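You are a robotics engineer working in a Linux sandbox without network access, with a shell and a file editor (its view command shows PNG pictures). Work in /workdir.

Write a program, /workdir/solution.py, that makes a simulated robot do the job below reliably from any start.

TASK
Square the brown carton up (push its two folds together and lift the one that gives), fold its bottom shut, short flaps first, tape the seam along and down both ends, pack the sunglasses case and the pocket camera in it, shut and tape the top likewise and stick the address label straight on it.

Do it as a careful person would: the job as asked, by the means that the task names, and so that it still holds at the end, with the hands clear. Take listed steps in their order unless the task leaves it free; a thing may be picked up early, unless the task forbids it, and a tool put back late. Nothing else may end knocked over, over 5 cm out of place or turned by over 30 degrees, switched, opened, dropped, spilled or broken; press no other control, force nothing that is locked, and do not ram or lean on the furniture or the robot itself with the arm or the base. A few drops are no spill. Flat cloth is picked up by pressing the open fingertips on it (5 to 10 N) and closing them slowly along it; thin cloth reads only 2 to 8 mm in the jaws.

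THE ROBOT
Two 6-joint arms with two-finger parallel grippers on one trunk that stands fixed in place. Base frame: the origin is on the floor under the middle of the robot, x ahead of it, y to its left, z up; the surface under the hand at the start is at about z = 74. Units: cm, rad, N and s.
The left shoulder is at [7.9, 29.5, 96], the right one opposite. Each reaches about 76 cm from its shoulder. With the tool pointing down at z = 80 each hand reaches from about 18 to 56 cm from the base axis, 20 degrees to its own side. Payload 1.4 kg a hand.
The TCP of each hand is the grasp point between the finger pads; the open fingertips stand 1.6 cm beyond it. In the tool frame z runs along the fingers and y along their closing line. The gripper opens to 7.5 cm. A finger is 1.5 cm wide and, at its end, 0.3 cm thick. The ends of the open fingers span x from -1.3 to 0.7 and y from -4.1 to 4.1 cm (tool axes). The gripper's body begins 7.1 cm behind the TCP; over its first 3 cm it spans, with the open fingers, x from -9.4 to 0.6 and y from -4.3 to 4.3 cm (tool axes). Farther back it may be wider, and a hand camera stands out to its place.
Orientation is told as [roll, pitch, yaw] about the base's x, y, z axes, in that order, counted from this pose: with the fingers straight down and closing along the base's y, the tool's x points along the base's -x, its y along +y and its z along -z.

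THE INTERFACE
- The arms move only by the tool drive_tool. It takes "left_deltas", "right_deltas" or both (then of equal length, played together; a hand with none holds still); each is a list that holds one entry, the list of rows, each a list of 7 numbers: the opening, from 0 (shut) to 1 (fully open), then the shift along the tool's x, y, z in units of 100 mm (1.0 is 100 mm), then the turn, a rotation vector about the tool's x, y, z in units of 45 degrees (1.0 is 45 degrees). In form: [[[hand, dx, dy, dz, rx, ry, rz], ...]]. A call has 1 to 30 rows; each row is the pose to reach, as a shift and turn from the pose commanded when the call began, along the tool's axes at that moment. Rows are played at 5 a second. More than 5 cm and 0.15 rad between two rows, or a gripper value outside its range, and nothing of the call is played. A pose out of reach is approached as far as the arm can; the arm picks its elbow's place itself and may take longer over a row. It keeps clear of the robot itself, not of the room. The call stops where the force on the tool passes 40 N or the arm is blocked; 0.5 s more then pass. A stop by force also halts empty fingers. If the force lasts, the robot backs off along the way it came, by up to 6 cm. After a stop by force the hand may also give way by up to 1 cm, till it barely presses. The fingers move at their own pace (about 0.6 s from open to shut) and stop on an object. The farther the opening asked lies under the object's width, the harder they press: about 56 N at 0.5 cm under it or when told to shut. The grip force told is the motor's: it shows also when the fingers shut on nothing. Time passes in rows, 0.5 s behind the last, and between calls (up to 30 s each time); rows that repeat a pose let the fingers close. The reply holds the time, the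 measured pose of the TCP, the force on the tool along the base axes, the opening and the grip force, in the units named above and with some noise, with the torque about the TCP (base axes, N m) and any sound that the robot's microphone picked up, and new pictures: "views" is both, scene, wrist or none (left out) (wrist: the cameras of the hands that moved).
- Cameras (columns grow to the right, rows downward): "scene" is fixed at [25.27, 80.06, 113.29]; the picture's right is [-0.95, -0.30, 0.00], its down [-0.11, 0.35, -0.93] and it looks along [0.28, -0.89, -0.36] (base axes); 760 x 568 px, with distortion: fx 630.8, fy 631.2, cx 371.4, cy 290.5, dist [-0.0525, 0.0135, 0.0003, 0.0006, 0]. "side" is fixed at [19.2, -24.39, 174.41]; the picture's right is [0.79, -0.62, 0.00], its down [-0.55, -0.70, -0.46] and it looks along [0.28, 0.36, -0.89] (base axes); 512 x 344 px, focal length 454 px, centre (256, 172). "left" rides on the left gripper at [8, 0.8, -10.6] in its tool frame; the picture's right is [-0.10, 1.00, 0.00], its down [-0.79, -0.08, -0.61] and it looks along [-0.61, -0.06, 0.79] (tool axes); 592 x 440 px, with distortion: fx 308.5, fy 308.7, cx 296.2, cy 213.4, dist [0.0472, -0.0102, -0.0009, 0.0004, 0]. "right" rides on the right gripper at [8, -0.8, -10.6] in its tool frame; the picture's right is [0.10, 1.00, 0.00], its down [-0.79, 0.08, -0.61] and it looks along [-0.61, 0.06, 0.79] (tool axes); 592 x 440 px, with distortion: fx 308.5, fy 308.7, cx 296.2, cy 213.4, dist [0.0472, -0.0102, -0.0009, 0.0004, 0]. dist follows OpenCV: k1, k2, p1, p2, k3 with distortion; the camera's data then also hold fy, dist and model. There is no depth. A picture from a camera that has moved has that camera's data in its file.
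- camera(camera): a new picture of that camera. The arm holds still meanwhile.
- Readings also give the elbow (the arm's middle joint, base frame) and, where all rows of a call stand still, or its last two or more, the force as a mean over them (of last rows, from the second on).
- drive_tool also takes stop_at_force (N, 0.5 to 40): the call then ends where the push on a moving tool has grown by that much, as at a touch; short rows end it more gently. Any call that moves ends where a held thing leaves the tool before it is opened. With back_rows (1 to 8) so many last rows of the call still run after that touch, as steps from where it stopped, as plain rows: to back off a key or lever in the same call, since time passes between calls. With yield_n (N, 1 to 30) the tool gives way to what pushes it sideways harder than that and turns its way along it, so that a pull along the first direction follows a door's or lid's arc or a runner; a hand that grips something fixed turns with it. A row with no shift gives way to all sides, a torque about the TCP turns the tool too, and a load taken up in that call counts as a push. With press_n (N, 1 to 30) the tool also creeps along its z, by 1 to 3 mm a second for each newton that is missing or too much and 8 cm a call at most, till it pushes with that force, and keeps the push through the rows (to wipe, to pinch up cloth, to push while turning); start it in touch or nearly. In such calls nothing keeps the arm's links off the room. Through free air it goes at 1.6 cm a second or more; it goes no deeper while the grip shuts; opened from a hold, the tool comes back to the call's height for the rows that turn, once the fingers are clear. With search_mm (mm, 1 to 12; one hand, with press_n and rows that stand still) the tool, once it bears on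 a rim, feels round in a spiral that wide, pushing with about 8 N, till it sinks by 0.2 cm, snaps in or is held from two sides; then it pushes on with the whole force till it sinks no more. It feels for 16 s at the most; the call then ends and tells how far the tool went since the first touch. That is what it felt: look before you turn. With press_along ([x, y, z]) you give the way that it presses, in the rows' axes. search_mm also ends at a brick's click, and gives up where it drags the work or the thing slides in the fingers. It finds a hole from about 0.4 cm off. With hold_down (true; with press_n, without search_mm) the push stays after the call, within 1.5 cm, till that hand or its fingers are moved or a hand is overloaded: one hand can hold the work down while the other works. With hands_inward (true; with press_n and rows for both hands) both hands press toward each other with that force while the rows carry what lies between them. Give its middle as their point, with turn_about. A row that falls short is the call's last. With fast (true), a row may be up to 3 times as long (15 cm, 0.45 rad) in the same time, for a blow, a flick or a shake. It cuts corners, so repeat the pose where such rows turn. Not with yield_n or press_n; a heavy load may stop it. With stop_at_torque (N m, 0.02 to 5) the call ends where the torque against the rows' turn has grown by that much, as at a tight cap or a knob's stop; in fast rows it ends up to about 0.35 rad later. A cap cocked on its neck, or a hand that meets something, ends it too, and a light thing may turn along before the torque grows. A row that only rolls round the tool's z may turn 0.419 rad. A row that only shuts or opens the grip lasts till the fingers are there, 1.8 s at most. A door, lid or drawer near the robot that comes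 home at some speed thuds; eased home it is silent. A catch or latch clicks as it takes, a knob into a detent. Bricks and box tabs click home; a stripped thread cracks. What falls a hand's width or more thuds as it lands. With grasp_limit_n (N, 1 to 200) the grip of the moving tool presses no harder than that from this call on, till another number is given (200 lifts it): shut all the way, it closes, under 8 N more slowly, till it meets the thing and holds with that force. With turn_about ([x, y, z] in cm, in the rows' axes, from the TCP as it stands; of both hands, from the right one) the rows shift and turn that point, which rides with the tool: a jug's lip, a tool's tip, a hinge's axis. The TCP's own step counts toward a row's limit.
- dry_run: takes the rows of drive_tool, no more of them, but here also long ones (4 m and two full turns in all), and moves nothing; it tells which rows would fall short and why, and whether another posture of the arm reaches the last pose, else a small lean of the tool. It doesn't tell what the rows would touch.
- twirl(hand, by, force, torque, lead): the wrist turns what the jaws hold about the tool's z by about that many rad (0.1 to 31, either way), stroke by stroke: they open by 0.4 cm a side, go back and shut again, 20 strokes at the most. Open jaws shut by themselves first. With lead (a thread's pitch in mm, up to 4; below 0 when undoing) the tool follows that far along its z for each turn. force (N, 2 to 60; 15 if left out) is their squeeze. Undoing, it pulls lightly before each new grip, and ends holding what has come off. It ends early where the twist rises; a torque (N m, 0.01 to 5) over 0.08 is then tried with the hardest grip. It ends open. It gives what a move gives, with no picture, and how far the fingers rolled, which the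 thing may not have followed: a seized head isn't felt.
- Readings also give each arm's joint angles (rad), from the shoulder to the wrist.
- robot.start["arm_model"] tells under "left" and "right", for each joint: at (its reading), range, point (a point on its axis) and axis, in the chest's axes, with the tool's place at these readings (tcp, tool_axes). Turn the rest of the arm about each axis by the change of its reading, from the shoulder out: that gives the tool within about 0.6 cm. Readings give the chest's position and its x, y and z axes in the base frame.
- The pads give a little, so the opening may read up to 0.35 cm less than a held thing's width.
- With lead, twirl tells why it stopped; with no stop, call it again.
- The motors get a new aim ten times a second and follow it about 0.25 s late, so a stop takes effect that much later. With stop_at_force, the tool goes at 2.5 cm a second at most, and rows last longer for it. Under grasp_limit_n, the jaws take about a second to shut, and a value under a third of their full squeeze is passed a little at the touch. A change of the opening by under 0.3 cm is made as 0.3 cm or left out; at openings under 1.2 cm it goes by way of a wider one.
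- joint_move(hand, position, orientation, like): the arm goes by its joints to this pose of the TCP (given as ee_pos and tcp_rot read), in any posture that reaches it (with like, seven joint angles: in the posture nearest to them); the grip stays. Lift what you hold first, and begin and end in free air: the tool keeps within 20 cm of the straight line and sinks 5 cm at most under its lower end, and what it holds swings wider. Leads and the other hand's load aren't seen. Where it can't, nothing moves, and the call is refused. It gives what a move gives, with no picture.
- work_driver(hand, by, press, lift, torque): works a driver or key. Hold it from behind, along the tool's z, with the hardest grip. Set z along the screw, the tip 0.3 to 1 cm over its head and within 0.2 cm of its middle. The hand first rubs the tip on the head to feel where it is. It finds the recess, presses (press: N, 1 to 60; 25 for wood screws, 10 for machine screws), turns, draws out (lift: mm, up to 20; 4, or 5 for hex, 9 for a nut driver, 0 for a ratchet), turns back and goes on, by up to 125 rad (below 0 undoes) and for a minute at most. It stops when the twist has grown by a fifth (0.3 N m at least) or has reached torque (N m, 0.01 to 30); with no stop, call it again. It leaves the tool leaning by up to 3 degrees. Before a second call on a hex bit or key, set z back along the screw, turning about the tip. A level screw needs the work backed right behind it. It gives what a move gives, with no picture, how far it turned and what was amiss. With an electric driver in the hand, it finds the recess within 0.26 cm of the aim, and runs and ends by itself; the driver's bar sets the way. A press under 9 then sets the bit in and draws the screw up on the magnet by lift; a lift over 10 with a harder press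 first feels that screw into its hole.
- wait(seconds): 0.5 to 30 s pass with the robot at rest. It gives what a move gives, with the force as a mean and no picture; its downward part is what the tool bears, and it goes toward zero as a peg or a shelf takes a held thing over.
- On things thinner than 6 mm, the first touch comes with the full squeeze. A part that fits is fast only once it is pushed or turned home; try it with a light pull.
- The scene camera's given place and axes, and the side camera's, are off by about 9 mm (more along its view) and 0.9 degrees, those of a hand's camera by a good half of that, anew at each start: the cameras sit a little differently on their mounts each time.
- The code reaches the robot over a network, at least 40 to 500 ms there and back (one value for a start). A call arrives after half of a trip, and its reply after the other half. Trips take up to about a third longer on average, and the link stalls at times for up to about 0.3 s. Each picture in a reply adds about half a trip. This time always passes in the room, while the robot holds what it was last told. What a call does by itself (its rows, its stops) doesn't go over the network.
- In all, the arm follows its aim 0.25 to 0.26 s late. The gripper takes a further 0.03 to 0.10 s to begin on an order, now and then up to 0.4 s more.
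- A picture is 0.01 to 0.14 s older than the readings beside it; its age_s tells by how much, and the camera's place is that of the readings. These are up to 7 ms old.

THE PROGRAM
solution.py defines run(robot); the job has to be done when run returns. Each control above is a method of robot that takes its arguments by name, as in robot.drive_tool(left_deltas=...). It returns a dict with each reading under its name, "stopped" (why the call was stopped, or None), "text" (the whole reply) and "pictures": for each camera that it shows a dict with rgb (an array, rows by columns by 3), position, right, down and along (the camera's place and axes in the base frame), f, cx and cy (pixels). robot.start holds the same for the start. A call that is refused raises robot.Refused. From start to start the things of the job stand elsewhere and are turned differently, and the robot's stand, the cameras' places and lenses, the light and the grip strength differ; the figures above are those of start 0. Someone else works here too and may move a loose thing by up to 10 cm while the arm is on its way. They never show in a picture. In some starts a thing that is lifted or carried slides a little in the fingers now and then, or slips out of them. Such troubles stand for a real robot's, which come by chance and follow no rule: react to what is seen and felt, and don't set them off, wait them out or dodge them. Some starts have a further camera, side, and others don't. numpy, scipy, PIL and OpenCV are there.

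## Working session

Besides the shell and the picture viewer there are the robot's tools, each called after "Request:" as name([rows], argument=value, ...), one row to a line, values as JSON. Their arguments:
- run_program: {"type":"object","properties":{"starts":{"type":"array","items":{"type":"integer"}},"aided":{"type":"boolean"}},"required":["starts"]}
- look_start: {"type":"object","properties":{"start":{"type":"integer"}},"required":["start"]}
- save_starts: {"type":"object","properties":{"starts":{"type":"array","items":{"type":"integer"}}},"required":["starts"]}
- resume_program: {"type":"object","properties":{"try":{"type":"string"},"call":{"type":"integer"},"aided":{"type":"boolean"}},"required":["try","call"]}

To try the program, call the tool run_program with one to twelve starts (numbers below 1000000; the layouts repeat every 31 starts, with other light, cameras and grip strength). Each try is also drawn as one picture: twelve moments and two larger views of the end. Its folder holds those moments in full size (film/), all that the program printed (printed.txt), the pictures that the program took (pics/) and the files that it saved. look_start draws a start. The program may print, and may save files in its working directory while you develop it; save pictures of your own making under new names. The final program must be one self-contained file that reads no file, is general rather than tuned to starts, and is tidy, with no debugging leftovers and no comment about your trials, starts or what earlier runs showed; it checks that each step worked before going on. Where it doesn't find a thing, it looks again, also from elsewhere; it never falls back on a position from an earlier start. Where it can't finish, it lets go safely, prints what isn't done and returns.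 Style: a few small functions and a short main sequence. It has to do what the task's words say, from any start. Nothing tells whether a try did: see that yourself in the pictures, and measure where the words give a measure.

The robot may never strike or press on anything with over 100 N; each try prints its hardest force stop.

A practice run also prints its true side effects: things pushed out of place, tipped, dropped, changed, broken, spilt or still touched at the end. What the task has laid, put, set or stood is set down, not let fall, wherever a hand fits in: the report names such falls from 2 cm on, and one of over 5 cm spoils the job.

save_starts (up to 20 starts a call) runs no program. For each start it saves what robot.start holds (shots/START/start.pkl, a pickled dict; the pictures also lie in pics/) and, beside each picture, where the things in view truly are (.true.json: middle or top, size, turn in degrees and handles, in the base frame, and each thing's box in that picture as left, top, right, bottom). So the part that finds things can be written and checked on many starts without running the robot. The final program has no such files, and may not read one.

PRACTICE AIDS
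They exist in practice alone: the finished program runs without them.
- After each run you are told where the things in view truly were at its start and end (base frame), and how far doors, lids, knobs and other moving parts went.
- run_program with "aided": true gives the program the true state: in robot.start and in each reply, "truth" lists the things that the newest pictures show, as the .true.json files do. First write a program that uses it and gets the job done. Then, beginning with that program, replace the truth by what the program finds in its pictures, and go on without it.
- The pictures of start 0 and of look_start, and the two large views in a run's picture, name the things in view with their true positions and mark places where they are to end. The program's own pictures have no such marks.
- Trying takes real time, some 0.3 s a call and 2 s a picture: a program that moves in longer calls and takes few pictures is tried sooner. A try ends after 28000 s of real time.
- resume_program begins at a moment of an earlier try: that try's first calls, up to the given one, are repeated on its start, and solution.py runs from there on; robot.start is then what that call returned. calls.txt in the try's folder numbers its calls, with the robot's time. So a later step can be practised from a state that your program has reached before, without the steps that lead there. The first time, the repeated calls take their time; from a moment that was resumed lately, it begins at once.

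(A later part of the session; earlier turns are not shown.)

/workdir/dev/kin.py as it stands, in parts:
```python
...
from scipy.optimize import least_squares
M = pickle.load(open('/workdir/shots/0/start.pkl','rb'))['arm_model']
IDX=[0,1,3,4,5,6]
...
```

```bash
cd /workdir
cat > dev/lib0.py <<'EOF'
import pickle, time
import numpy as np
import cv2
from scipy.spatial.transform import Rotation as Rot

R0 = np.diag([-1.0, 1.0, -1.0])
X, Y, Z = np.eye(3)
KP = np.array([80, 80, 80, 10, 10, 10.0])
IDX = [0, 1, 3, 4, 5, 6]
HANDS = ('left', 'right')
np.set_printoptions(precision=2, suppress=True, linewidth=200)

def unit(v):
    v = np.asarray(v, float); return v / np.linalg.norm(v)
def rodr(a, t):
    K = np.array([[0, -a[2], a[1]], [a[2], 0, -a[0]], [-a[1], a[0], 0]]); return np.eye(3) + np.sin(t) * K + (1 - np.cos(t)) * K @ K
def rot(axis, deg):
    return rodr(unit(axis), np.radians(deg))
def rvec(R):
    return Rot.from_matrix(R).as_rotvec()
def frame(z, x=None, y=None):
    z = unit(z)
    if x is not None:
        x = unit(np.asarray(x, float) - z * np.dot(x, z)); y = np.cross(z, x)
    else:
        y = unit(np.asarray(y, float) - z * np.dot(y, z)); x = np.cross(y, z)
    return np.column_stack([x, y, z])
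def rpy2R(r):
    return Rot.from_euler('xyz', r).as_matrix() @ R0
def R2rpy(R):
    return Rot.from_matrix(R @ R0).as_euler('xyz')
def tip(p, R, d=1.6):
    return np.array(p, float) - R[:, 2] * d, R

class Kin:
    def __init__(s, m, chest):
        s.at = np.array(m['at'])[IDX]; s.lo, s.hi = np.array(m['range'])[IDX].T
        s.pt = np.array(m['point'])[IDX] + chest; s.ax = np.array([unit(m['axis'][i]) for i in IDX])
        s.tcp = np.array(m['tcp']) + chest; s.R = Rot.from_matrix(np.array(m['tool_axes']).T).as_matrix()
    def fk(s, q):
        R = np.eye(3); t = np.zeros(3); pts = []; ax = []
        for j in range(6):
            pts.append(R @ s.pt[j] + t); ax.append(R @ s.ax[j])
            Q = rodr(s.ax[j], q[j] - s.at[j]); t = R @ (s.pt[j] - Q @ s.pt[j]) + t; R = R @ Q
        return R @ s.tcp + t, R @ s.R, np.array(pts), np.array(ax)
    def ik(s, p, R, q=None, it=60):
        q = s.at.copy() if q is None else np.array(q, float)
        for k in range(it):
            P, RR, pts, ax = s.fk(q)
            e = np.r_[p - P, 20 * rvec(R @ RR.T)]
            if np.linalg.norm(e) < 0.01: break
            J = np.vstack([np.cross(ax, P - pts).T, 20 * ax.T])
            dq = np.linalg.solve(J.T @ J + np.eye(6), J.T @ e)
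            q = np.clip(q + dq * min(1, 0.3 / np.abs(dq).max()), s.lo, s.hi)
        return q, np.linalg.norm(e), np.minimum(q - s.lo, s.hi - q).min()

class Rig:
    def __init__(s, robot):
        s.robot = robot; s.last = robot.start; s.n = 0
        s.cmd = {h: s.pose(h) for h in HANDS}
        s.grip = {h: min(1, s.last[h + '_gripper_width'] / 7.5) for h in HANDS}
        m = robot.start.get('arm_model') or ARM
        s.kin = {h: Kin(m[h], np.array([0, 0, 96.])) for h in HANDS}
        s.log = []
    def q(s, h):
        return np.array(s.last[h + '_joint angles'])[IDX]
    def pose(s, h):
        return np.array(s.last[h + '_ee_pos'], float), rpy2R(s.last[h + '_tcp_rot'])
    def tip(s, h):
        p, R = s.pose(h); return p + 1.6 * R[:, 2]
    def force(s, h):
        return np.array(s.last.get(h + '_mean force', s.last[h + '_contact_force']), float)
    def aim(s, h, pr, F, at=None):
        """command for resting at pose pr while pushing with F at the point `at` (default: the tip)"""
        p, R = pr[:2]; k = s.kin[h]
        q, e, m = k.ik(p, R, s.q(h))
        if e > 0.1: print('AIM unreachable', h, p, e)
        P, RR, pts, ax = k.fk(q)
        at = P + 1.6 * RR[:, 2] if at is None else at
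        P2, R2 = k.fk(q + np.cross(ax, at - pts) @ np.array(F, float) / 100 / KP)[:2]
        return (P2, R2) + tuple(pr[2:])
    def call(s, name, **kw):
        r = getattr(s.robot, name)(**kw); s.n += 1
        if 'left_ee_pos' in r: s.last = r
        s.log.append((name, {k: v for k, v in r.items() if k != 'pictures'}, dict(s.cmd)))
        return r
    def play(s, paths, **kw):
        n = max(len(v) for v in paths.values())
        paths = {h: v + [v[-1]] * (n - len(v)) for h, v in paths.items()}
        views = kw.pop('views', None)
        for i in range(0, n, 30):
            a = {}
            for h, v in paths.items():
                p0, Rr = s.cmd[h]
                a[h + '_deltas'] = [[[float(g), *map(float, Rr.T @ (p - p0) / 10), *map(float, rvec(Rr.T @ R) / (np.pi / 4))] for p, R, g in v[i:i + 30]]]
            if views and i + 30 >= n: a['views'] = views
            for h, v in paths.items():
                p, R, g = v[i:i + 30][-1]
                s.cmd[h] = (p, R); s.grip[h] = g
            r = s.call('drive_tool', **a, **kw)
            if r['stopped'] or 'out of reach' in r['text']:
                print('STOPPED', r['stopped'], [l for l in r['text'].split('\n') if 'out of reach' in l])
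                for h in paths: s.cmd[h] = s.pose(h)
                break
        return r
    def move(s, left=None, right=None, step=3.5, turn=0.14, hold=0, **kw):
        """each: list of (p,R,g) waypoints (None = keep)"""
        W = {h: ([w] if isinstance(w, tuple) else w) for h, w in (('left', left), ('right', right)) if w is not None}
        m = max(len(w) for w in W.values())
        cur = {h: (*s.cmd[h], s.grip[h]) for h in W}; paths = {h: [] for h in W}
        for k in range(m):
            nxt = {}
            for h, w in W.items():
                t = tuple(w[min(k, len(w) - 1)]) + (None,) * 3
                nxt[h] = (cur[h][0] if t[0] is None else np.array(t[0], float), cur[h][1] if t[1] is None else t[1], cur[h][2] if t[2] is None else t[2])
            n = max(int(np.ceil(max(np.linalg.norm(nxt[h][0] - cur[h][0]) / step, np.linalg.norm(rvec(cur[h][1].T @ nxt[h][1])) / turn, 1) - 1e-6)) for h in W)
            for h in W:
                rv = rvec(cur[h][1].T @ nxt[h][1])
                for i in range(1, n + 1):
                    f = i / n
                    paths[h].append((cur[h][0] + f * (nxt[h][0] - cur[h][0]), cur[h][1] @ Rot.from_rotvec(rv * f).as_matrix(), nxt[h][2]))
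            cur = nxt
        for h in W: paths[h] += [paths[h][-1]] * hold
        return s.play(paths, **kw)
    def show(s, tag=''):
        out = f"[{s.n}] t={s.last['clock']:.0f} {tag}"
        for h in HANDS:
            p, R = s.pose(h); c, Rc = s.cmd[h]
            out += f" | {h[0].upper()} tip{s.tip(h)} e{(p - c).round(1)} F{s.force(h).round(1)} w{s.last[h + '_gripper_width']}"
        print(out)
    def cam(s, c):
        return s.call('camera', camera=c)['pictures'][c]
    def truth(s, r=None):
        return {t['name']: t for t in ((r or s.last).get('truth') or [])}
    def save(s):
        pickle.dump(s.log, open('log.pkl', 'wb'))

def look_pose(h, cam_pos, target, up=(0, 0, 1)):
    sg = 1 if h == 'left' else -1
    c = np.array([8, 0.8 * sg, -10.6]); al = unit([-0.40, -0.04 * sg, 0.92])
    A = frame(al, x=[1, 0, 0]); B = frame(np.array(target, float) - np.array(cam_pos, float), x=up)
    R = B @ A.T
    return np.array(cam_pos, float) - R @ c, R

def short(g, r=None):
    T = g.truth(r); o = []
    c = T.get('brown carton')
    if c: o.append(f"C{c['centre']} yaw{c['yaw']} tilt{c['tilt']}")
    for n, t in sorted(T.items()):
        if 'now' in t and abs(t['now']) > 0.5: o.append(''.join(w[0] for w in n.split()[2:]) + f"={t['now']:.0f}")
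    for n in T:
        if 'tape' in n and 'gun' not in n: o.append(str(T[n]))
    print('     ', ' '.join(o))
EOF
python3 - <<'EOF'
import pickle
m=pickle.load(open('/workdir/shots/0/start.pkl','rb'))['arm_model']
open('/workdir/dev/lib0.py','a').write('ARM = '+repr(m)+'\n')
EOF
cat > dev/e2.py <<'EOF'
def run(robot):
    g = Rig(robot)
    Q = rot(Z, -3); o = np.array([42.8, 9.9, 74])
    W = lambda x, y, z: o + Q @ np.array([x, y, z], float)
    yl, yr = 10, -24
    RL = Q @ rot(X, -30) @ R0; RR = Q @ rot(X, 45) @ R0
    g.move(left=(*tip(W(0, yl + 1.0, 4), RL), 0), right=(*tip(W(0, yr - 1.5, 4), RR), 0), hold=2); g.show()
    g.move(left=tip(W(0, yl + 1.0, -0.3), RL), right=tip(W(0, yr - 1.5, -0.3), RR), hold=2, step=1); g.show()
    z0 = g.tip('right')[2] - 0.21
    zc = z0 + 0.75 - 74
    for i in range(4):
        g.move(left=tip(W(0, yl + 1.0, 0.1), RL), right=tip(W(0, yr - 1.0, zc), RR), hold=2, step=1); g.show()
        zc += 0.7 * (z0 + 0.75 - g.tip('right')[2])
    g.move(left=tip(W(0, yl - 0.5, 0.1), RL), right=tip(W(0, yr + 0.5, zc), RR), hold=2, step=0.3, views='both'); g.show(); short(g)
    pl, pr = g.tip('left'), g.tip('right')
    pl[2] -= 0.2
    for F, dz in ((3, 0), (6, 0), (6, 2), (9, 2.5), (12, 2.5), (15, 2.5), (18, 2.5), (21, 2.5), (24, 2.5), (28, 2.5)):
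        d = unit(pr + dz * Z - pl)
        g.move(left=g.aim('left', tip(pl, RL), F * d), right=g.aim('right', tip(pr + dz * Z, RR), -F * d + 0.4 * Z), hold=2, step=0.4, views='scene'); g.show(f'F{F}'); short(g)
        if g.truth()['brown carton left wall']['now'] > 20: break
    g.save()
EOF
cat dev/lib0.py dev/e2.py > solution.py
```

```text
(no output)
```

Request:
run_program(starts=[15], aided=true)

```text
start 15: the program ran to its end; ended at 36 s after 17 calls; force stops 0; side effects: none; picture: runs/009_start15/film.png
truly, at the start (base frame, cm): brown carton middle [42.8, 9.9, 74.2], turned -93.0 degrees; sunglasses case middle [49.8, -32.9, 77.1], turned -105.0 degrees; brown carton inside top [38.3, 10.2, 81.3], turned -93.0 degrees; pocket camera middle [41.8, -30.8, 76.9], turned -105.0 degrees; address label middle [61.2, -35.8, 82.7], turned -105.0 degrees; brown carton left bottom flap middle [34.7, 13.3, 74.8], turned to 0.0 degrees (shut 90.0, open 0.0); brown carton front bottom flap middle [34.1, 10.4, 74.2], turned to 0.0 degrees (shut 90.0, open 0.0); brown carton left wall middle [42.9, 12.9, 74.8], turned to 2.0 degrees (shut 90.0, open 0.0); brown carton back bottom flap middle [33.5, -3.6, 75.1], turned to 0.0 degrees (shut 90.0, open 0.0); brown carton back wall middle [42.1, -4.0, 75.1], turned to 178.0 degrees (shut 90.0, open 0.0); brown carton right bottom flap middle [33.7, -6.6, 74.4], turned to -0.0 degrees (shut 90.0, open 0.0); brown carton left top flap middle [51.2, 12.5, 74.8], turned to 0.0 degrees (shut 90.0, open 0.0); brown carton right wall middle [41.9, -7.1, 74.4], turned to 2.0 degrees (shut 90.0, open 0.0); brown carton front top flap middle [51.4, 9.5, 74.2], turned to 0.0 degrees (shut 90.0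, open 0.0); brown carton back top flap middle [50.7, -4.5, 75.1], turned to 0.0 degrees (shut 90.0, open 0.0); blue tape gun middle [45.5, 31.2, 78.1], turned 4.0 degrees
truly, at the end (base frame, cm): brown carton middle [42.8, 9.9, 74.2], turned -93.0 degrees; sunglasses case middle [50.4, -32.7, 77.1], turned -106.0 degrees; brown carton inside top [38.3, 10.2, 81.3], turned -93.0 degrees; pocket camera middle [41.8, -30.8, 76.9], turned -105.0 degrees; address label middle [61.2, -35.8, 82.7], turned -105.0 degrees; brown carton left wall middle [42.9, 12.9, 74.8], turned to 2.0 degrees (shut 90.0, open 0.0); brown carton right wall middle [41.9, -7.1, 74.4], turned to 2.0 degrees (shut 90.0, open 0.0); brown carton back wall middle [42.1, -4.0, 75.1], turned to 178.0 degrees (shut 90.0, open 0.0); brown carton left bottom flap middle [34.7, 13.3, 74.8], turned to 0.0 degrees (shut 90.0, open 0.0); brown carton front bottom flap middle [34.1, 10.4, 74.2], turned to 0.0 degrees (shut 90.0, open 0.0); brown carton back bottom flap middle [33.5, -3.6, 75.1], turned to 0.0 degrees (shut 90.0, open 0.0); brown carton left top flap middle [51.2, 12.5, 74.8], turned to 0.0 degrees (shut 90.0, open 0.0); brown carton front top flap middle [51.4, 9.5, 74.2], turned to 0.0 degrees (shut 90.0, open 0.0); brown carton right top flap middle [50.2, -7.4, 74.4], turned to -0.0 degrees (shut 90.0, open 0.0); brown carton back top flap middle [50.7, -4.5, 75.1], turned to 0.0 degrees (shut 90.0, open 0.0); blue tape gun middle [45.9, 30.5, 78.1], turned 3.0 degrees
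truly, parts that move: brown carton left bottom flap turns from 90 (shut) to 0 (open) degrees: 0 at the start, 0 to 0 on the way, 0 at the end; brown carton front bottom flap turns from 90 (shut) to 0 (open) degrees: 0 at the start, 0 to 0 on the way, 0 at the end; brown carton left wall turns from 90 (shut) to 0 (open) degrees: 2 at the start, 2 to 2 on the way, 2 at the end; brown carton back bottom flap turns from 90 (shut) to 0 (open) degrees: 0 at the start, 0 to 0 on the way, 0 at the end; brown carton back wall turns from 90 (shut) to 0 (open) degrees: 178 at the start, 178 to 178 on the way, 178 at the end; brown carton right bottom flap turns from 90 (shut) to 0 (open) degrees: -0 at the start, -0 to -0 on the way, -0 at the end; brown carton left top flap turns from 90 (shut) to 0 (open) degrees: 0 at the start, 0 to 0 on the way, 0 at the end; brown carton right wall turns from 90 (shut) to 0 (open) degrees: 2 at the start, 2 to 2 on the way, 2 at the end
2  6.4] w0.0 | R tip[ 41.51 -15.06  75.79] e[ 0.  -0.  -0.2] F[ 1.  -0.2 -0.6] w0.0
[6] t=12  | L tip[43.57 20.91 75.3 ] e[0.2 0.  1.2] F[-1.4  0.   6.1] w0.0 | R tip[ 41.51 -15.06  75.79] e[ 0.  -0.  -0.3] F[ 0.4  0.  -0.5] w0.0
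[7] t=14  | L tip[44.08 19.93 75.26] e[0.8 0.5 1.2] F[0.4 2.1 6. ] w0.0 | R tip[ 41.52 -13.65  75.92] e[-0.  -0.1 -0.1] F[ 0.2 -0.2 -0.3] w0.0
      C[42.8, 9.9, 74.2] yaw-93.0 tilt0 bw=178 lw=2 rw=2
[8] t=17 F3 | L tip[43.77 18.74 75.63] e[-0.   0.1  0.1] F[-1.5 -0.1  0.3] w0.0 | R tip[ 41.51 -12.83  76.45] e[-0.  -0.2 -0.2] F[-0.  -0.2 -0.2] w0.0
      C[42.8, 9.9, 74.2] yaw-93.0 tilt0 bw=178 lw=2 rw=2
[9] t=19 F6 | L tip[43.55 17.42 76.13] e[0.  0.1 0.1] F[ 1.2  0.3 -0.3] w0.0 | R tip[ 41.42 -11.96  76.96] e[-0.1 -0.2 -0.2] F[-0.4 -0.   0.3] w0.0
      C[42.8, 9.9, 74.2] yaw-93.0 tilt0 bw=178 lw=2 rw=2
[10] t=21 F6 | L tip[43.54 17.43 76.12] e[ 0.   0.2 -0.1] F[0.4 0.4 0. ] w0.0 | R tip[ 41.42 -11.91  78.73] e[-0.  -0.1 -0.3] F[ 1.2 -0.  -0.9] w0.0
      C[42.8, 9.9, 74.2] yaw-93.0 tilt0 bw=178 lw=2 rw=2
[11] t=23 F9 | L tip[43.15 16.16 76.79] e[-0.1  0.2 -0.1] F[-1.4  0.6  0.3] w0.0 | R tip[ 41.2  -11.2   79.54] e[-0.1 -0.2 -0.4] F[ 0.6 -0.2 -1.2] w0.0
      C[42.8, 9.9, 74.2] yaw-93.0 tilt0 bw=178 lw=2 rw=2
[12] t=26 F12 | L tip[42.84 14.77 77.39] e[-0.   0.1 -0.1] F[-0.2  0.2  0.2] w0.0 | R tip[ 41.03 -10.39  80.11] e[-0.1 -0.2 -0.4] F[-0.4 -0.1 -0.7] w0.0
      C[42.8, 9.9, 74.2] yaw-93.0 tilt0 bw=178 lw=2 rw=2
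[13] t=28 F15 | L tip[42.6  13.65 78.16] e[ 0.1  0.2 -0.1] F[0.2 0.3 0. ] w0.0 | R tip[40.92 -9.52 80.71] e[-0.1 -0.2 -0.3] F[-1.2 -0.2  0.1] w0.0
      C[42.8, 9.9, 74.2] yaw-93.0 tilt0 bw=178 lw=2 rw=2
[14] t=30 F18 | L tip[42.12 12.44 78.84] e[-0.   0.2 -0.1] F[-0.8  0.   0.1] w0.0 | R tip[40.79 -8.78 81.28] e[-0.  -0.2 -0.2] F[-0.2  0.  -0.4] w0.0
      C[42.8, 9.9, 74.2] yaw-93.0 tilt0 bw=178 lw=2 rw=2
[15] t=32 F21 | L tip[41.72 11.28 79.58] e[-0.   0.2 -0.2] F[ 0.4  0.4 -0.3] w0.0 | R tip[40.6  -7.97 81.87] e[-0.  -0.2 -0.2] F[-0.2 -0.3 -0.1] w0.0
      C[42.8, 9.9, 74.2] yaw-93.0 tilt0 bw=178 lw=2 rw=2
[16] t=34 F24 | L tip[41.25 10.15 80.44] e[-0.1  0.1 -0.2] F[-1.4  0.1  0.2] w0.0 | R tip[40.34 -7.23 82.34] e[-0.  -0.2 -0.3] F[ 0.5 -0.4 -0.5] w0.0
      C[42.8, 9.9, 74.2] yaw-93.0 tilt0 bw=178 lw=2 rw=2
[17] t=36 F28 | L tip[40.82  8.8  81.47] e[ 0.   0.2 -0.3] F[ 1.4  0.4 -0.4] w0.0 | R tip[40.05 -6.33 83.11] e[ 0.  -0.2 -0.2] F[ 0.4 -0.3 -0.5] w0.0
      C[42.8, 9.9, 74.2] yaw-93.0 tilt0 bw=178 lw=2 rw=2
```

```bash
cd /workdir; sed -i 's/rot(X, -30) @ R0; RR = Q @ rot(X, 45)/rot(X, -20) @ R0; RR = Q @ rot(X, 30)/; s/z0 = g.tip(.right.)\[2\] - 0.21/z0 = g.tip("right")[2] - 0.15/; s/z0 + 0.75/z0 + 0.85/g; s/, views=.scene.); g.show(f.F{F}.)/, views="scene"); g.show(f"F{F}")/' dev/e2.py; sed -i 's/((3, 0), (6, 0), (6, 2), (9, 2.5), (12, 2.5), (15, 2.5), (18, 2.5), (21, 2.5), (24, 2.5), (28, 2.5))/((4, 0), (6, 2), (9, 2.5), (12, 2.5), (16, 2.5), (20, 2.5), (25, 2.5), (30, 2.5))/' dev/e2.py; cat dev/lib0.py dev/e2.py > solution.py
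```

```text
(no output)
```

Request:
run_program(starts=[15], aided=true)

```text
start 15: the program ran to its end; ended at 33 s after 15 calls; force stops 0; side effects: none; picture: runs/010_start15/film.png
truly, at the start (base frame, cm): brown carton middle [42.8, 9.9, 74.2], turned -93.0 degrees; sunglasses case middle [49.8, -32.9, 77.1], turned -105.0 degrees; brown carton inside top [38.3, 10.2, 81.3], turned -93.0 degrees; pocket camera middle [41.8, -30.8, 76.9], turned -105.0 degrees; address label middle [61.2, -35.8, 82.7], turned -105.0 degrees; brown carton left bottom flap middle [34.7, 13.3, 74.8], turned to 0.0 degrees (shut 90.0, open 0.0); brown carton front bottom flap middle [34.1, 10.4, 74.2], turned to 0.0 degrees (shut 90.0, open 0.0); brown carton left wall middle [42.9, 12.9, 74.8], turned to 2.0 degrees (shut 90.0, open 0.0); brown carton back bottom flap middle [33.5, -3.6, 75.1], turned to 0.0 degrees (shut 90.0, open 0.0); brown carton back wall middle [42.1, -4.0, 75.1], turned to 178.0 degrees (shut 90.0, open 0.0); brown carton right bottom flap middle [33.7, -6.6, 74.4], turned to -0.0 degrees (shut 90.0, open 0.0); brown carton left top flap middle [51.2, 12.5, 74.8], turned to 0.0 degrees (shut 90.0, open 0.0); brown carton right wall middle [41.9, -7.1, 74.4], turned to 2.0 degrees (shut 90.0, open 0.0); brown carton front top flap middle [51.4, 9.5, 74.2], turned to 0.0 degrees (shut 90.0, open 0.0); brown carton back top flap middle [50.7, -4.5, 75.1], turned to 0.0 degrees (shut 90.0, open 0.0); blue tape gun middle [45.5, 31.2, 78.1], turned 4.0 degrees
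truly, at the end (base frame, cm): brown carton middle [42.6, 7.5, 74.2], turned -92.0 degrees; sunglasses case middle [49.8, -32.9, 77.1], turned -105.0 degrees; brown carton inside top [38.1, 7.6, 81.3], turned -92.0 degrees; pocket camera middle [41.8, -30.8, 76.9], turned -105.0 degrees; address label middle [61.2, -35.8, 82.7], turned -105.0 degrees; brown carton left wall middle [42.7, 10.5, 74.8], turned to 2.0 degrees (shut 90.0, open 0.0); brown carton left bottom flap middle [34.5, 10.8, 74.8], turned to 0.0 degrees (shut 90.0, open 0.0); brown carton back wall middle [42.1, -6.5, 75.1], turned to 178.0 degrees (shut 90.0, open 0.0); brown carton front bottom flap middle [34.0, 7.8, 74.2], turned to 0.0 degrees (shut 90.0, open 0.0); brown carton back bottom flap middle [33.5, -6.2, 75.1], turned to 0.0 degrees (shut 90.0, open 0.0); brown carton left top flap middle [50.9, 10.2, 74.8], turned to 0.0 degrees (shut 90.0, open 0.0); brown carton front top flap middle [51.2, 7.2, 74.2], turned to 0.0 degrees (shut 90.0, open 0.0); brown carton back top flap middle [50.7, -6.8, 75.1], turned to 0.0 degrees (shut 90.0, open 0.0); tape gun board middle [46.1, 31.2, 74.6], turned -86.0 degrees; blue tape gun middle [45.5, 31.2, 78.1], turned 4.0 degrees; lost property board middle [54.2, -34.0, 74.6], turned -105.0 degrees
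truly, parts that move: brown carton left bottom flap turns from 90 (shut) to 0 (open) degrees: 0 at the start, 0 to 0 on the way, 0 at the end; brown carton front bottom flap turns from 90 (shut) to 0 (open) degrees: 0 at the start, 0 to 0 on the way, 0 at the end; brown carton left wall turns from 90 (shut) to 0 (open) degrees: 2 at the start, 2 to 2 on the way, 2 at the end; brown carton back bottom flap turns from 90 (shut) to 0 (open) degrees: 0 at the start, 0 to 0 on the way, 0 at the end; brown carton back wall turns from 90 (shut) to 0 (open) degrees: 178 at the start, 178 to 178 on the way, 178 at the end; brown carton right bottom flap turns from 90 (shut) to 0 (open) degrees: -0 at the start, -0 to -0 on the way, -0 at the end; brown carton left top flap turns from 90 (shut) to 0 (open) degrees: 0 at the start, 0 to 0 on the way, 0 at the end; brown carton right wall turns from 90 (shut) to 0 (open) degrees: 2 at the start, 2 to 2 on the way, 2 at the end
.92] e[ 0.3 -0.1  0.2] F[-0.4 -0.2  0.8] w0.0
[3] t=8  | L tip[43.57 20.85 74.02] e[ 0.2 -0.  -0.1] F[ 1.5 -0.   0.1] w0.0 | R tip[ 41.47 -15.24  74.2 ] e[-0.  -0.2 -0.4] F[ 0.5 -0.4 -0.6] w0.0
[4] t=9  | L tip[43.57 20.85 74.02] e[ 0.2 -0.  -0.1] F[0.6 0.2 0.4] w0.0 | R tip[ 41.45 -15.27  74.54] e[-0.  -0.2 -0.4] F[ 0.3  0.3 -0.7] w0.0
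[5] t=10  | L tip[43.57 20.85 74.02] e[ 0.2 -0.  -0.1] F[ 0.6 -0.1  0.1] w0.0 | R tip[ 41.44 -15.27  74.58] e[-0.  -0.2 -0.4] F[ 0.9 -0.1 -0.7] w0.0
[6] t=12  | L tip[43.57 20.85 74.02] e[ 0.2 -0.  -0.1] F[ 0.9 -0.  -0. ] w0.0 | R tip[ 41.44 -15.27  74.58] e[-0.  -0.2 -0.4] F[ 0.1  0.1 -0.4] w0.0
[7] t=14  | L tip[43.36 19.85 74.04] e[ 0.1  0.5 -0.1] F[0.3 0.7 0.8] w0.0 | R tip[ 41.29 -13.85  74.76] e[-0.3 -0.3 -0.3] F[ 0.  -0.7 -0.5] w0.0
      C[42.8, 9.9, 74.2] yaw-93.0 tilt0 bw=178 lw=2 rw=2
[8] t=16 F4 | L tip[43.38 19.72 74.08] e[ 0.2  1.7 -0.3] F[-0.6  3.3  0.2] w0.0 | R tip[ 41.37 -13.75  74.73] e[-0.1 -1.5 -0.9] F[ 0.6 -3.2 -0.4] w0.0
      C[42.8, 9.9, 74.2] yaw-93.0 tilt0 bw=178 lw=2 rw=2
[9] t=19 F6 | L tip[43.04 17.22 74.71] e[-0.   0.3 -0.1] F[ 0.2  0.4 -0.1] w0.0 | R tip[ 41.43 -11.64  77.57] e[-0.1 -0.2 -0.3] F[ 1.6  0.1 -1.2] w0.0
      C[42.6, 7.5, 74.2] yaw-92.0 tilt0 bw=178 lw=2 rw=2
[10] t=21 F9 | L tip[42.81 15.74 75.22] e[-0.   0.2 -0.2] F[ 1.4  0.2 -0.3] w0.0 | R tip[ 41.39 -10.5   78.51] e[-0.1 -0.2 -0.4] F[-0.5 -0.2 -0.4] w0.0
      C[42.6, 7.5, 74.2] yaw-92.0 tilt0 bw=178 lw=2 rw=2
[11] t=23 F12 | L tip[42.42 14.4  75.74] e[-0.2  0.3 -0.2] F[-0.9  0.  -0.3] w0.0 | R tip[41.49 -9.39 79.28] e[ 0.  -0.2 -0.2] F[ 1.1 -0.  -0.5] w0.0
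      C[42.6, 7.5, 74.2] yaw-92.0 tilt0 bw=178 lw=2 rw=2
[12] t=26 F16 | L tip[42.1  12.5  76.64] e[-0.1  0.2 -0.2] F[ 1.2  0.2 -0.5] w0.0 | R tip[41.47 -7.92 80.16] e[ 0.1 -0.2 -0.2] F[-0.1 -0.8  0.3] w0.0
      C[42.6, 7.5, 74.2] yaw-92.0 tilt0 bw=178 lw=2 rw=2
[13] t=28 F20 | L tip[41.71 10.82 77.53] e[-0.1  0.2 -0.3] F[ 1.4 -0.2 -0.9] w0.0 | R tip[41.21 -6.53 80.91] e[ 0.  -0.1 -0.3] F[ 1.  -0.  -0.8] w0.0
      C[42.6, 7.5, 74.2] yaw-92.0 tilt0 bw=178 lw=2 rw=2
[14] t=30 F25 | L tip[41.11  8.71 78.92] e[-0.1  0.2 -0.2] F[ 0.2  0.1 -0.2] w0.0 | R tip[40.89 -4.98 81.99] e[ 0.  -0.2 -0.3] F[ 0.3 -0.6 -0.1] w0.0
      C[42.6, 7.5, 74.2] yaw-92.0 tilt0 bw=178 lw=2 rw=2
[15] t=33 F30 | L tip[40.54  6.77 80.27] e[ 0.   0.1 -0.3] F[ 1.7  0.3 -0.6] w0.0 | R tip[40.38 -3.44 83.15] e[-0.  -0.3 -0.4] F[ 0.9 -0.1 -0.4] w0.0
      C[42.6, 7.5, 74.2] yaw-92.0 tilt0 bw=178 lw=2 rw=2
```

```bash
cd /workdir; cat > dev/e2.py <<'EOF'
def run(robot):
    g = Rig(robot)
    Q = rot(Z, -3); o = np.array([42.8, 9.9, 74])
    W = lambda x, y, z: o + Q @ np.array([x, y, z], float)
    yl, yr = 10, -24
    RL = Q @ rot(X, -12) @ R0; RR = Q @ rot(X, 35) @ R0
    g.move(left=(*tip(W(-9, -4, 4), RL), 0), right=(*tip(W(-2, yr - 1.5, 4), RR), 0), hold=2)
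    g.move(left=tip(W(-9, -4, 1.8), RL), right=tip(W(-2, yr - 1.5, -0.3), RR), hold=2, step=1, views='wrist'); g.show()
    g.move(left=g.aim('left', tip(W(-9, -4, 0.4), RL), -4 * Z), hold=2, step=0.5, views='wrist'); g.show()
    g.move(right=tip(W(-2, yr + 0.5, 0), RR), hold=2, step=0.5); g.show()
    for a in (6, 12, 20, 30, 45):
        t = np.radians(a)
        g.move(right=tip(W(-2, yr + 14 - 13.0 * np.cos(t), 13.0 * np.sin(t)), RR), hold=2, step=0.6, views='scene'); g.show(f'a{a}'); short(g)
    g.save()
EOF
cat dev/lib0.py dev/e2.py > solution.py
```

```text
(no output)
```

Request:
run_program(starts=[15], aided=true)

```text
start 15: the program ran to its end; ended at 21 s after 9 calls; force stops 0; side effects: parcel left bottom is still touched; parcel back bottom is still touched; picture: runs/011_start15/film.png
truly, at the start (base frame, cm): brown carton middle [42.8, 9.9, 74.2], turned -93.0 degrees; sunglasses case middle [49.8, -32.9, 77.1], turned -105.0 degrees; brown carton inside top [38.3, 10.2, 81.3], turned -93.0 degrees; pocket camera middle [41.8, -30.8, 76.9], turned -105.0 degrees; address label middle [61.2, -35.8, 82.7], turned -105.0 degrees; brown carton left bottom flap middle [34.7, 13.3, 74.8], turned to 0.0 degrees (shut 90.0, open 0.0); brown carton front bottom flap middle [34.1, 10.4, 74.2], turned to 0.0 degrees (shut 90.0, open 0.0); brown carton left wall middle [42.9, 12.9, 74.8], turned to 2.0 degrees (shut 90.0, open 0.0); brown carton back bottom flap middle [33.5, -3.6, 75.1], turned to 0.0 degrees (shut 90.0, open 0.0); brown carton back wall middle [42.1, -4.0, 75.1], turned to 178.0 degrees (shut 90.0, open 0.0); brown carton right bottom flap middle [33.7, -6.6, 74.4], turned to -0.0 degrees (shut 90.0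, open 0.0); brown carton left top flap middle [51.2, 12.5, 74.8], turned to 0.0 degrees (shut 90.0, open 0.0); brown carton right wall middle [41.9, -7.1, 74.4], turned to 2.0 degrees (shut 90.0, open 0.0); brown carton front top flap middle [51.4, 9.5, 74.2], turned to 0.0 degrees (shut 90.0, open 0.0); brown carton back top flap middle [50.7, -4.5, 75.1], turned to 0.0 degrees (shut 90.0, open 0.0); blue tape gun middle [45.5, 31.2, 78.1], turned 4.0 degrees
truly, at the end (base frame, cm): brown carton middle [42.8, 10.0, 74.2], turned -93.0 degrees; sunglasses case middle [49.8, -32.9, 77.1], turned -105.0 degrees; brown carton inside top [38.3, 10.2, 81.3], turned -93.0 degrees; pocket camera middle [41.8, -30.8, 76.9], turned -105.0 degrees; address label middle [61.2, -35.8, 82.7], turned -105.0 degrees; brown carton front bottom flap middle [34.1, 10.4, 74.2], turned to -0.0 degrees (shut 90.0, open 0.0); brown carton left bottom flap middle [34.7, 13.4, 74.8], turned to 0.4 degrees (shut 90.0, open 0.0); brown carton back bottom flap middle [33.5, -3.6, 75.0], turned to 0.2 degrees (shut 90.0, open 0.0); brown carton right wall middle [42.0, -7.0, 74.4], turned to 2.0 degrees (shut 90.0, open 0.0); brown carton left wall middle [42.9, 13.0, 74.8], turned to 2.0 degrees (shut 90.0, open 0.0); brown carton back wall middle [42.1, -4.0, 75.1], turned to 178.0 degrees (shut 90.0, open 0.0); brown carton right bottom flap middle [33.8, -6.6, 74.4], turned to -0.0 degrees (shut 90.0, open 0.0); brown carton right top flap middle [50.2, -7.3, 74.4], turned to -0.0 degrees (shut 90.0, open 0.0); brown carton back top flap middle [50.8, -4.4, 75.1], turned to 0.0 degrees (shut 90.0, open 0.0); brown carton front top flap middle [51.4, 9.6, 74.2], turned to 0.0 degrees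 (shut 90.0, open 0.0); brown carton left top flap middle [51.1, 12.6, 74.8], turned to 0.0 degrees (shut 90.0, open 0.0)
truly, parts that move: brown carton left bottom flap turns from 90 (shut) to 0 (open) degrees: 0 at the start, 0 to 0.4 on the way, 0.4 at the end; brown carton front bottom flap turns from 90 (shut) to 0 (open) degrees: 0 at the start, 0 to 0 on the way, -0 at the end; brown carton left wall turns from 90 (shut) to 0 (open) degrees: 2 at the start, 2 to 2 on the way, 2 at the end; brown carton back bottom flap turns from 90 (shut) to 0 (open) degrees: 0 at the start, 0 to 0.2 on the way, 0.2 at the end; brown carton back wall turns from 90 (shut) to 0 (open) degrees: 178 at the start, 178 to 178 on the way, 178 at the end; brown carton right bottom flap turns from 90 (shut) to 0 (open) degrees: -0 at the start, -0 to -0 on the way, -0 at the end; brown carton left top flap turns from 90 (shut) to 0 (open) degrees: 0 at the start, 0 to 0 on the way, 0 at the end; brown carton right wall turns from 90 (shut) to 0 (open) degrees: 2 at the start, 2 to 2 on the way, 2 at the end
[2] t=6  | L tip[33.73  6.31 76.  ] e[ 0.1 -0.1  0.2] F[-0.2  0.1  0.3] w0.0 | R tip[ 39.68 -15.6   73.91] e[ 0.2 -0.1  0.2] F[-0.1 -0.3  0.8] w0.0
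[3] t=8  | L tip[33.71  6.31 74.52] e[ 0.4 -0.7  1. ] F[-0.6 -0.2  4.6] w0.0 | R tip[ 39.68 -15.6   73.91] e[ 0.2 -0.1  0.2] F[ 0.3 -0.2  0.6] w0.0
[4] t=11  | L tip[33.71  6.32 74.52] e[ 0.4 -0.7  1. ] F[-0.6  0.   3.6] w0.0 | R tip[ 39.5  -13.72  73.97] e[-0.1 -0.3 -0. ] F[-0.2 -0.7  0.7] w0.0
[5] t=12 a6 | L tip[33.72  6.33 74.52] e[ 0.4 -0.7  1. ] F[-0.7  0.2  3.8] w0.0 | R tip[ 39.49 -13.65  74.57] e[-0.1 -0.7 -0.8] F[ 0.9 -1.1 -1.5] w0.0
      C[42.8, 10.0, 74.2] yaw-93.0 tilt0 bw=178 lw=2 rw=2
[6] t=14 a12 | L tip[33.72  6.34 74.52] e[ 0.4 -0.7  1. ] F[-0.5 -0.1  3.2] w0.0 | R tip[ 39.52 -13.07  76.22] e[-0.1 -0.4 -0.5] F[-0.3  0.1 -0.9] w0.0
      C[42.8, 10.0, 74.2] yaw-93.0 tilt0 bw=178 lw=2 rw=2
[7] t=16 a20 | L tip[33.72  6.34 74.52] e[ 0.4 -0.7  1. ] F[-0.2  0.2  2.8] w0.0 | R tip[ 39.59 -12.51  77.91] e[-0.1 -0.3 -0.5] F[ 0.2 -0.2 -0.9] w0.0
      C[42.8, 10.0, 74.2] yaw-93.0 tilt0 bw=178 lw=2 rw=2
[8] t=18 a30 | L tip[33.72  6.34 74.52] e[ 0.4 -0.7  1. ] F[-0.3 -0.4  3.1] w0.0 | R tip[ 39.63 -11.47  80.04] e[-0.1 -0.2 -0.5] F[ 0.4 -0.2 -0.7] w0.0
      C[42.8, 10.0, 74.2] yaw-93.0 tilt0 bw=178 lw=2 rw=2
[9] t=21 a45 | L tip[33.72  6.34 74.52] e[ 0.4 -0.7  1. ] F[-0.5  0.2  2.6] w0.0 | R tip[39.7  -9.3  82.77] e[-0.1 -0.1 -0.4] F[-0.1 -0.4 -0.7] w0.0
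      C[42.8, 10.0, 74.2] yaw-93.0 tilt0 bw=178 lw=2 rw=2
```

```bash
cd /workdir; cat > dev/e2.py <<'EOF'
def run(robot):
    g = Rig(robot)
    Q = rot(Z, -3); o = np.array([42.8, 9.9, 74])
    W = lambda x, y, z: o + Q @ np.array([x, y, z], float)
    yl, yr = 10, -24
    RL = Q @ rot(X, -12) @ R0; RR = Q @ rot(X, 38) @ R0
    g.move(left=(*tip(W(-9, -4, 4), RL), 0), right=(*tip(W(-2, yr - 1.5, 4), RR), 0), hold=2)
    g.move(left=tip(W(-9, -4, 1.8), RL), right=tip(W(-2, yr - 1.5, -0.3), RR), hold=2, step=1, views='scene')
    g.move(left=g.aim('left', tip(W(-9, -4, 0.4), RL), -8 * Z), hold=2, step=0.5); g.show()
    g.move(right=g.aim('right', tip(W(-2, yr + 0.3, 0.1), RR), 3.5 * Y), hold=2, step=0.5); g.show()
    for a in (6, 12, 20, 30, 45, 60):
        t = np.radians(a)
        g.move(right=g.aim('right', tip(W(-2, yr + 14 - 13.7 * np.cos(t), 13.7 * np.sin(t)), RR), 3.5 * Y + Z), hold=2, step=0.6); g.show(f'a{a}'); short(g)
    g.save()
EOF
cat dev/lib0.py dev/e2.py > solution.py
```

```text
(no output)
```

Request:
run_program(starts=[15], aided=true)

```text
start 15: the program ran to its end; ended at 24 s after 10 calls; force stops 0; side effects: parcel left bottom is still touched; parcel back bottom is still touched; picture: runs/012_start15/film.png
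truly, at the start (base frame, cm): brown carton middle [42.8, 9.9, 74.2], turned -93.0 degrees; sunglasses case middle [49.8, -32.9, 77.1], turned -105.0 degrees; brown carton inside top [38.3, 10.2, 81.3], turned -93.0 degrees; pocket camera middle [41.8, -30.8, 76.9], turned -105.0 degrees; address label middle [61.2, -35.8, 82.7], turned -105.0 degrees; brown carton left bottom flap middle [34.7, 13.3, 74.8], turned to 0.0 degrees (shut 90.0, open 0.0); brown carton front bottom flap middle [34.1, 10.4, 74.2], turned to 0.0 degrees (shut 90.0, open 0.0); brown carton left wall middle [42.9, 12.9, 74.8], turned to 2.0 degrees (shut 90.0, open 0.0); brown carton back bottom flap middle [33.5, -3.6, 75.1], turned to 0.0 degrees (shut 90.0, open 0.0); brown carton back wall middle [42.1, -4.0, 75.1], turned to 178.0 degrees (shut 90.0, open 0.0); brown carton right bottom flap middle [33.7, -6.6, 74.4], turned to -0.0 degrees (shut 90.0, open 0.0); brown carton left top flap middle [51.2, 12.5, 74.8], turned to 0.0 degrees (shut 90.0, open 0.0); brown carton right wall middle [41.9, -7.1, 74.4], turned to 2.0 degrees (shut 90.0, open 0.0); brown carton front top flap middle [51.4, 9.5, 74.2], turned to 0.0 degrees (shut 90.0, open 0.0); brown carton back top flap middle [50.7, -4.5, 75.1], turned to 0.0 degrees (shut 90.0, open 0.0); blue tape gun middle [45.5, 31.2, 78.1], turned 4.0 degrees
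truly, at the end (base frame, cm): brown carton middle [42.7, 10.3, 74.2], turned -92.0 degrees; sunglasses case middle [49.8, -32.9, 77.1], turned -105.0 degrees; brown carton inside top [38.3, 10.5, 81.3], turned -92.0 degrees; pocket camera middle [41.8, -30.8, 76.9], turned -105.0 degrees; address label middle [61.2, -35.8, 82.7], turned -105.0 degrees; brown carton front bottom flap middle [34.1, 10.6, 74.2], turned to -0.0 degrees (shut 90.0, open 0.0); brown carton left bottom flap middle [34.6, 13.6, 74.8], turned to 0.4 degrees (shut 90.0, open 0.0); brown carton back bottom flap middle [33.7, -3.4, 75.0], turned to 0.5 degrees (shut 90.0, open 0.0); brown carton left wall middle [42.8, 13.3, 74.8], turned to 2.0 degrees (shut 90.0, open 0.0); brown carton right bottom flap middle [34.0, -6.4, 74.4], turned to -0.1 degrees (shut 90.0, open 0.0); brown carton back wall middle [42.3, -3.6, 75.1], turned to 178.0 degrees (shut 90.0, open 0.0); brown carton right wall middle [42.3, -6.7, 74.4], turned to 2.0 degrees (shut 90.0, open 0.0); brown carton right top flap middle [50.5, -6.9, 74.4], turned to -0.0 degrees (shut 90.0, open 0.0); brown carton back top flap middle [51.0, -3.9, 75.1], turned to 0.0 degrees (shut 90.0, open 0.0); brown carton front top flap middle [51.4, 10.1, 74.2], turned to 0.0 degrees (shut 90.0, open 0.0); brown carton left top flap middle [51.1, 13.1, 74.8], turned to 0.0 degrees (shut 90.0, open 0.0)
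truly, parts that move: brown carton left bottom flap turns from 90 (shut) to 0 (open) degrees: 0 at the start, 0 to 0.4 on the way, 0.4 at the end; brown carton front bottom flap turns from 90 (shut) to 0 (open) degrees: 0 at the start, 0 to 0 on the way, -0 at the end; brown carton left wall turns from 90 (shut) to 0 (open) degrees: 2 at the start, 2 to 2 on the way, 2 at the end; brown carton back bottom flap turns from 90 (shut) to 0 (open) degrees: 0 at the start, 0 to 0.5 on the way, 0.5 at the end; brown carton back wall turns from 90 (shut) to 0 (open) degrees: 178 at the start, 178 to 178 on the way, 178 at the end; brown carton right bottom flap turns from 90 (shut) to 0 (open) degrees: -0 at the start, -0.1 to -0 on the way, -0.1 at the end; brown carton left top flap turns from 90 (shut) to 0 (open) degrees: 0 at the start, 0 to 0 on the way, 0 at the end; brown carton right wall turns from 90 (shut) to 0 (open) degrees: 2 at the start, 2 to 2 on the way, 2 at the end
[3] t=9  | L tip[33.63  6.43 74.48] e[ 0.6 -1.2  1.7] F[-1.3  0.4  7.8] w0.0 | R tip[ 39.66 -15.58  73.87] e[ 0.2 -0.1  0.2] F[-0.1 -0.4  0.7] w0.0
[4] t=11  | L tip[33.68  6.54 74.42] e[ 0.7 -1.1  1.7] F[-0.6  0.8  5.8] w0.0 | R tip[ 39.34 -13.36  74.21] e[-0.1 -0.9 -0.5] F[-0.  -3.2 -0.3] w0.0
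[5] t=13 a6 | L tip[33.69  6.57 74.4 ] e[ 0.7 -1.1  1.6] F[-0.5  0.   7.6] w0.0 | R tip[ 39.63 -12.55  76.03] e[ 0.1 -0.3 -0.4] F[ 0.8 -0.1 -1.3] w0.0
      C[42.7, 10.3, 74.2] yaw-92.0 tilt0 bw=178 lw=2 rw=2
[6] t=15 a12 | L tip[33.69  6.57 74.4 ] e[ 0.7 -1.1  1.6] F[-0.8  0.7  6.8] w0.0 | R tip[ 39.4  -12.24  77.41] e[-0.2 -0.3 -0.4] F[ 0.  -0.  -0.9] w0.0
      C[42.7, 10.3, 74.2] yaw-92.0 tilt0 bw=178 lw=2 rw=2
[7] t=17 a20 | L tip[33.69  6.58 74.4 ] e[ 0.7 -1.1  1.6] F[-0.7 -0.1  6.6] w0.0 | R tip[ 39.43 -11.66  79.19] e[-0.2 -0.2 -0.5] F[ 0.5 -0.2 -0.7] w0.0
      C[42.7, 10.3, 74.2] yaw-92.0 tilt0 bw=178 lw=2 rw=2
[8] t=19 a30 | L tip[33.68  6.57 74.4 ] e[ 0.7 -1.1  1.6] F[-0.4 -0.3  6.8] w0.0 | R tip[ 39.49 -10.56  81.51] e[-0.2 -0.1 -0.4] F[ 0.5 -0.3 -0.6] w0.0
      C[42.7, 10.3, 74.2] yaw-92.0 tilt0 bw=178 lw=2 rw=2
[9] t=21 a45 | L tip[33.69  6.57 74.4 ] e[ 0.7 -1.1  1.6] F[-0.4 -0.1  6.5] w0.0 | R tip[39.73 -8.3  84.54] e[-0.  -0.1 -0.2] F[ 0.8  0.  -1.3] w0.0
      C[42.7, 10.3, 74.2] yaw-92.0 tilt0 bw=178 lw=2 rw=2
[10] t=24 a60 | L tip[33.69  6.57 74.4 ] e[ 0.7 -1.1  1.6] F[-0.5  0.4  6.9] w0.0 | R tip[39.81 -5.51 86.63] e[-0.1 -0.1 -0.4] F[-0.4 -0.1 -0.7] w0.0
      C[42.7, 10.3, 74.2] yaw-92.0 tilt0 bw=178 lw=2 rw=2
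```

```bash
cd /workdir; cat >> dev/lib0.py <<'EOF'
import builtins
def print(*a, **k):
    with open('out.txt', 'a') as f: builtins.print(*a, **k, file=f)
def cframe(g):
    c = g.truth()['brown carton']; Q = rot(Z, c['yaw'] + 90); o = np.array([*c['centre'][:2], 74])
    return Q, (lambda x, y, z: o + Q @ np.array([x, y, z], float))
def theta(g): return g.truth()['brown carton left wall']['now']
EOF
cat > dev/e2.py <<'EOF'
def run(robot):
    g = Rig(robot)
    yl, yr = 10, -24
    for h in (0.45, 0.3, 0.6):
        Q, W = cframe(g)
        RL = Q @ rot(X, -20) @ R0; RR = Q @ rot(X, 30) @ R0
        g.move(left=(*tip(W(0, yl + 1.0, 4), RL), 0), right=(*tip(W(0, yr - 1.5, 4), RR), 0), hold=2)
        g.move(left=tip(W(0, yl + 1.0, -0.3), RL), right=tip(W(0, yr - 1.5, -0.3), RR), hold=2, step=1); g.show()
        z0 = g.tip('right')[2]; zc = z0 + h - 74 + 0.2
        for i in range(4):
            g.move(left=tip(W(0, yl + 1.0, 0.0), RL), right=tip(W(0, yr - 0.8, zc), RR), hold=2, step=1)
            zc += 0.7 * (z0 + h - g.tip('right')[2])
        g.move(left=tip(W(0, yl - 0.6, 0.0), RL), right=tip(W(0, yr + 0.6, zc), RR), hold=2, step=0.3); g.show(f'h{h} z0={z0}')
        pl, pr = g.tip('left'), g.tip('right')
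        for F, dz in ((4, 0), (7, 0), (7, 1.5), (10, 2.5), (13, 2.5), (16, 2.5), (20, 2.5), (24, 2.5), (28, 2.5)):
            d = unit(pr + dz * Z - pl)
            g.move(left=g.aim('left', tip(pl, RL), F * d - 2 * Z), right=g.aim('right', tip(pr + dz * Z, RR), -F * d), hold=2, step=0.4); g.show(f'F{F}'); short(g)
            if theta(g) > 10: g.cam('scene'); return
            if np.linalg.norm(g.tip('left') - g.tip('right')) < 32.5: break
        g.move(left=g.pose('left'), right=g.pose('right'), step=1)
        g.move(left=(g.pose('left')[0] + [0, 0.5, 4], RL), right=(g.pose('right')[0] + [0, -2, 4], RR), step=1, hold=2)
EOF
cat dev/lib0.py dev/e2.py > solution.py
```

```text
(no output)
```

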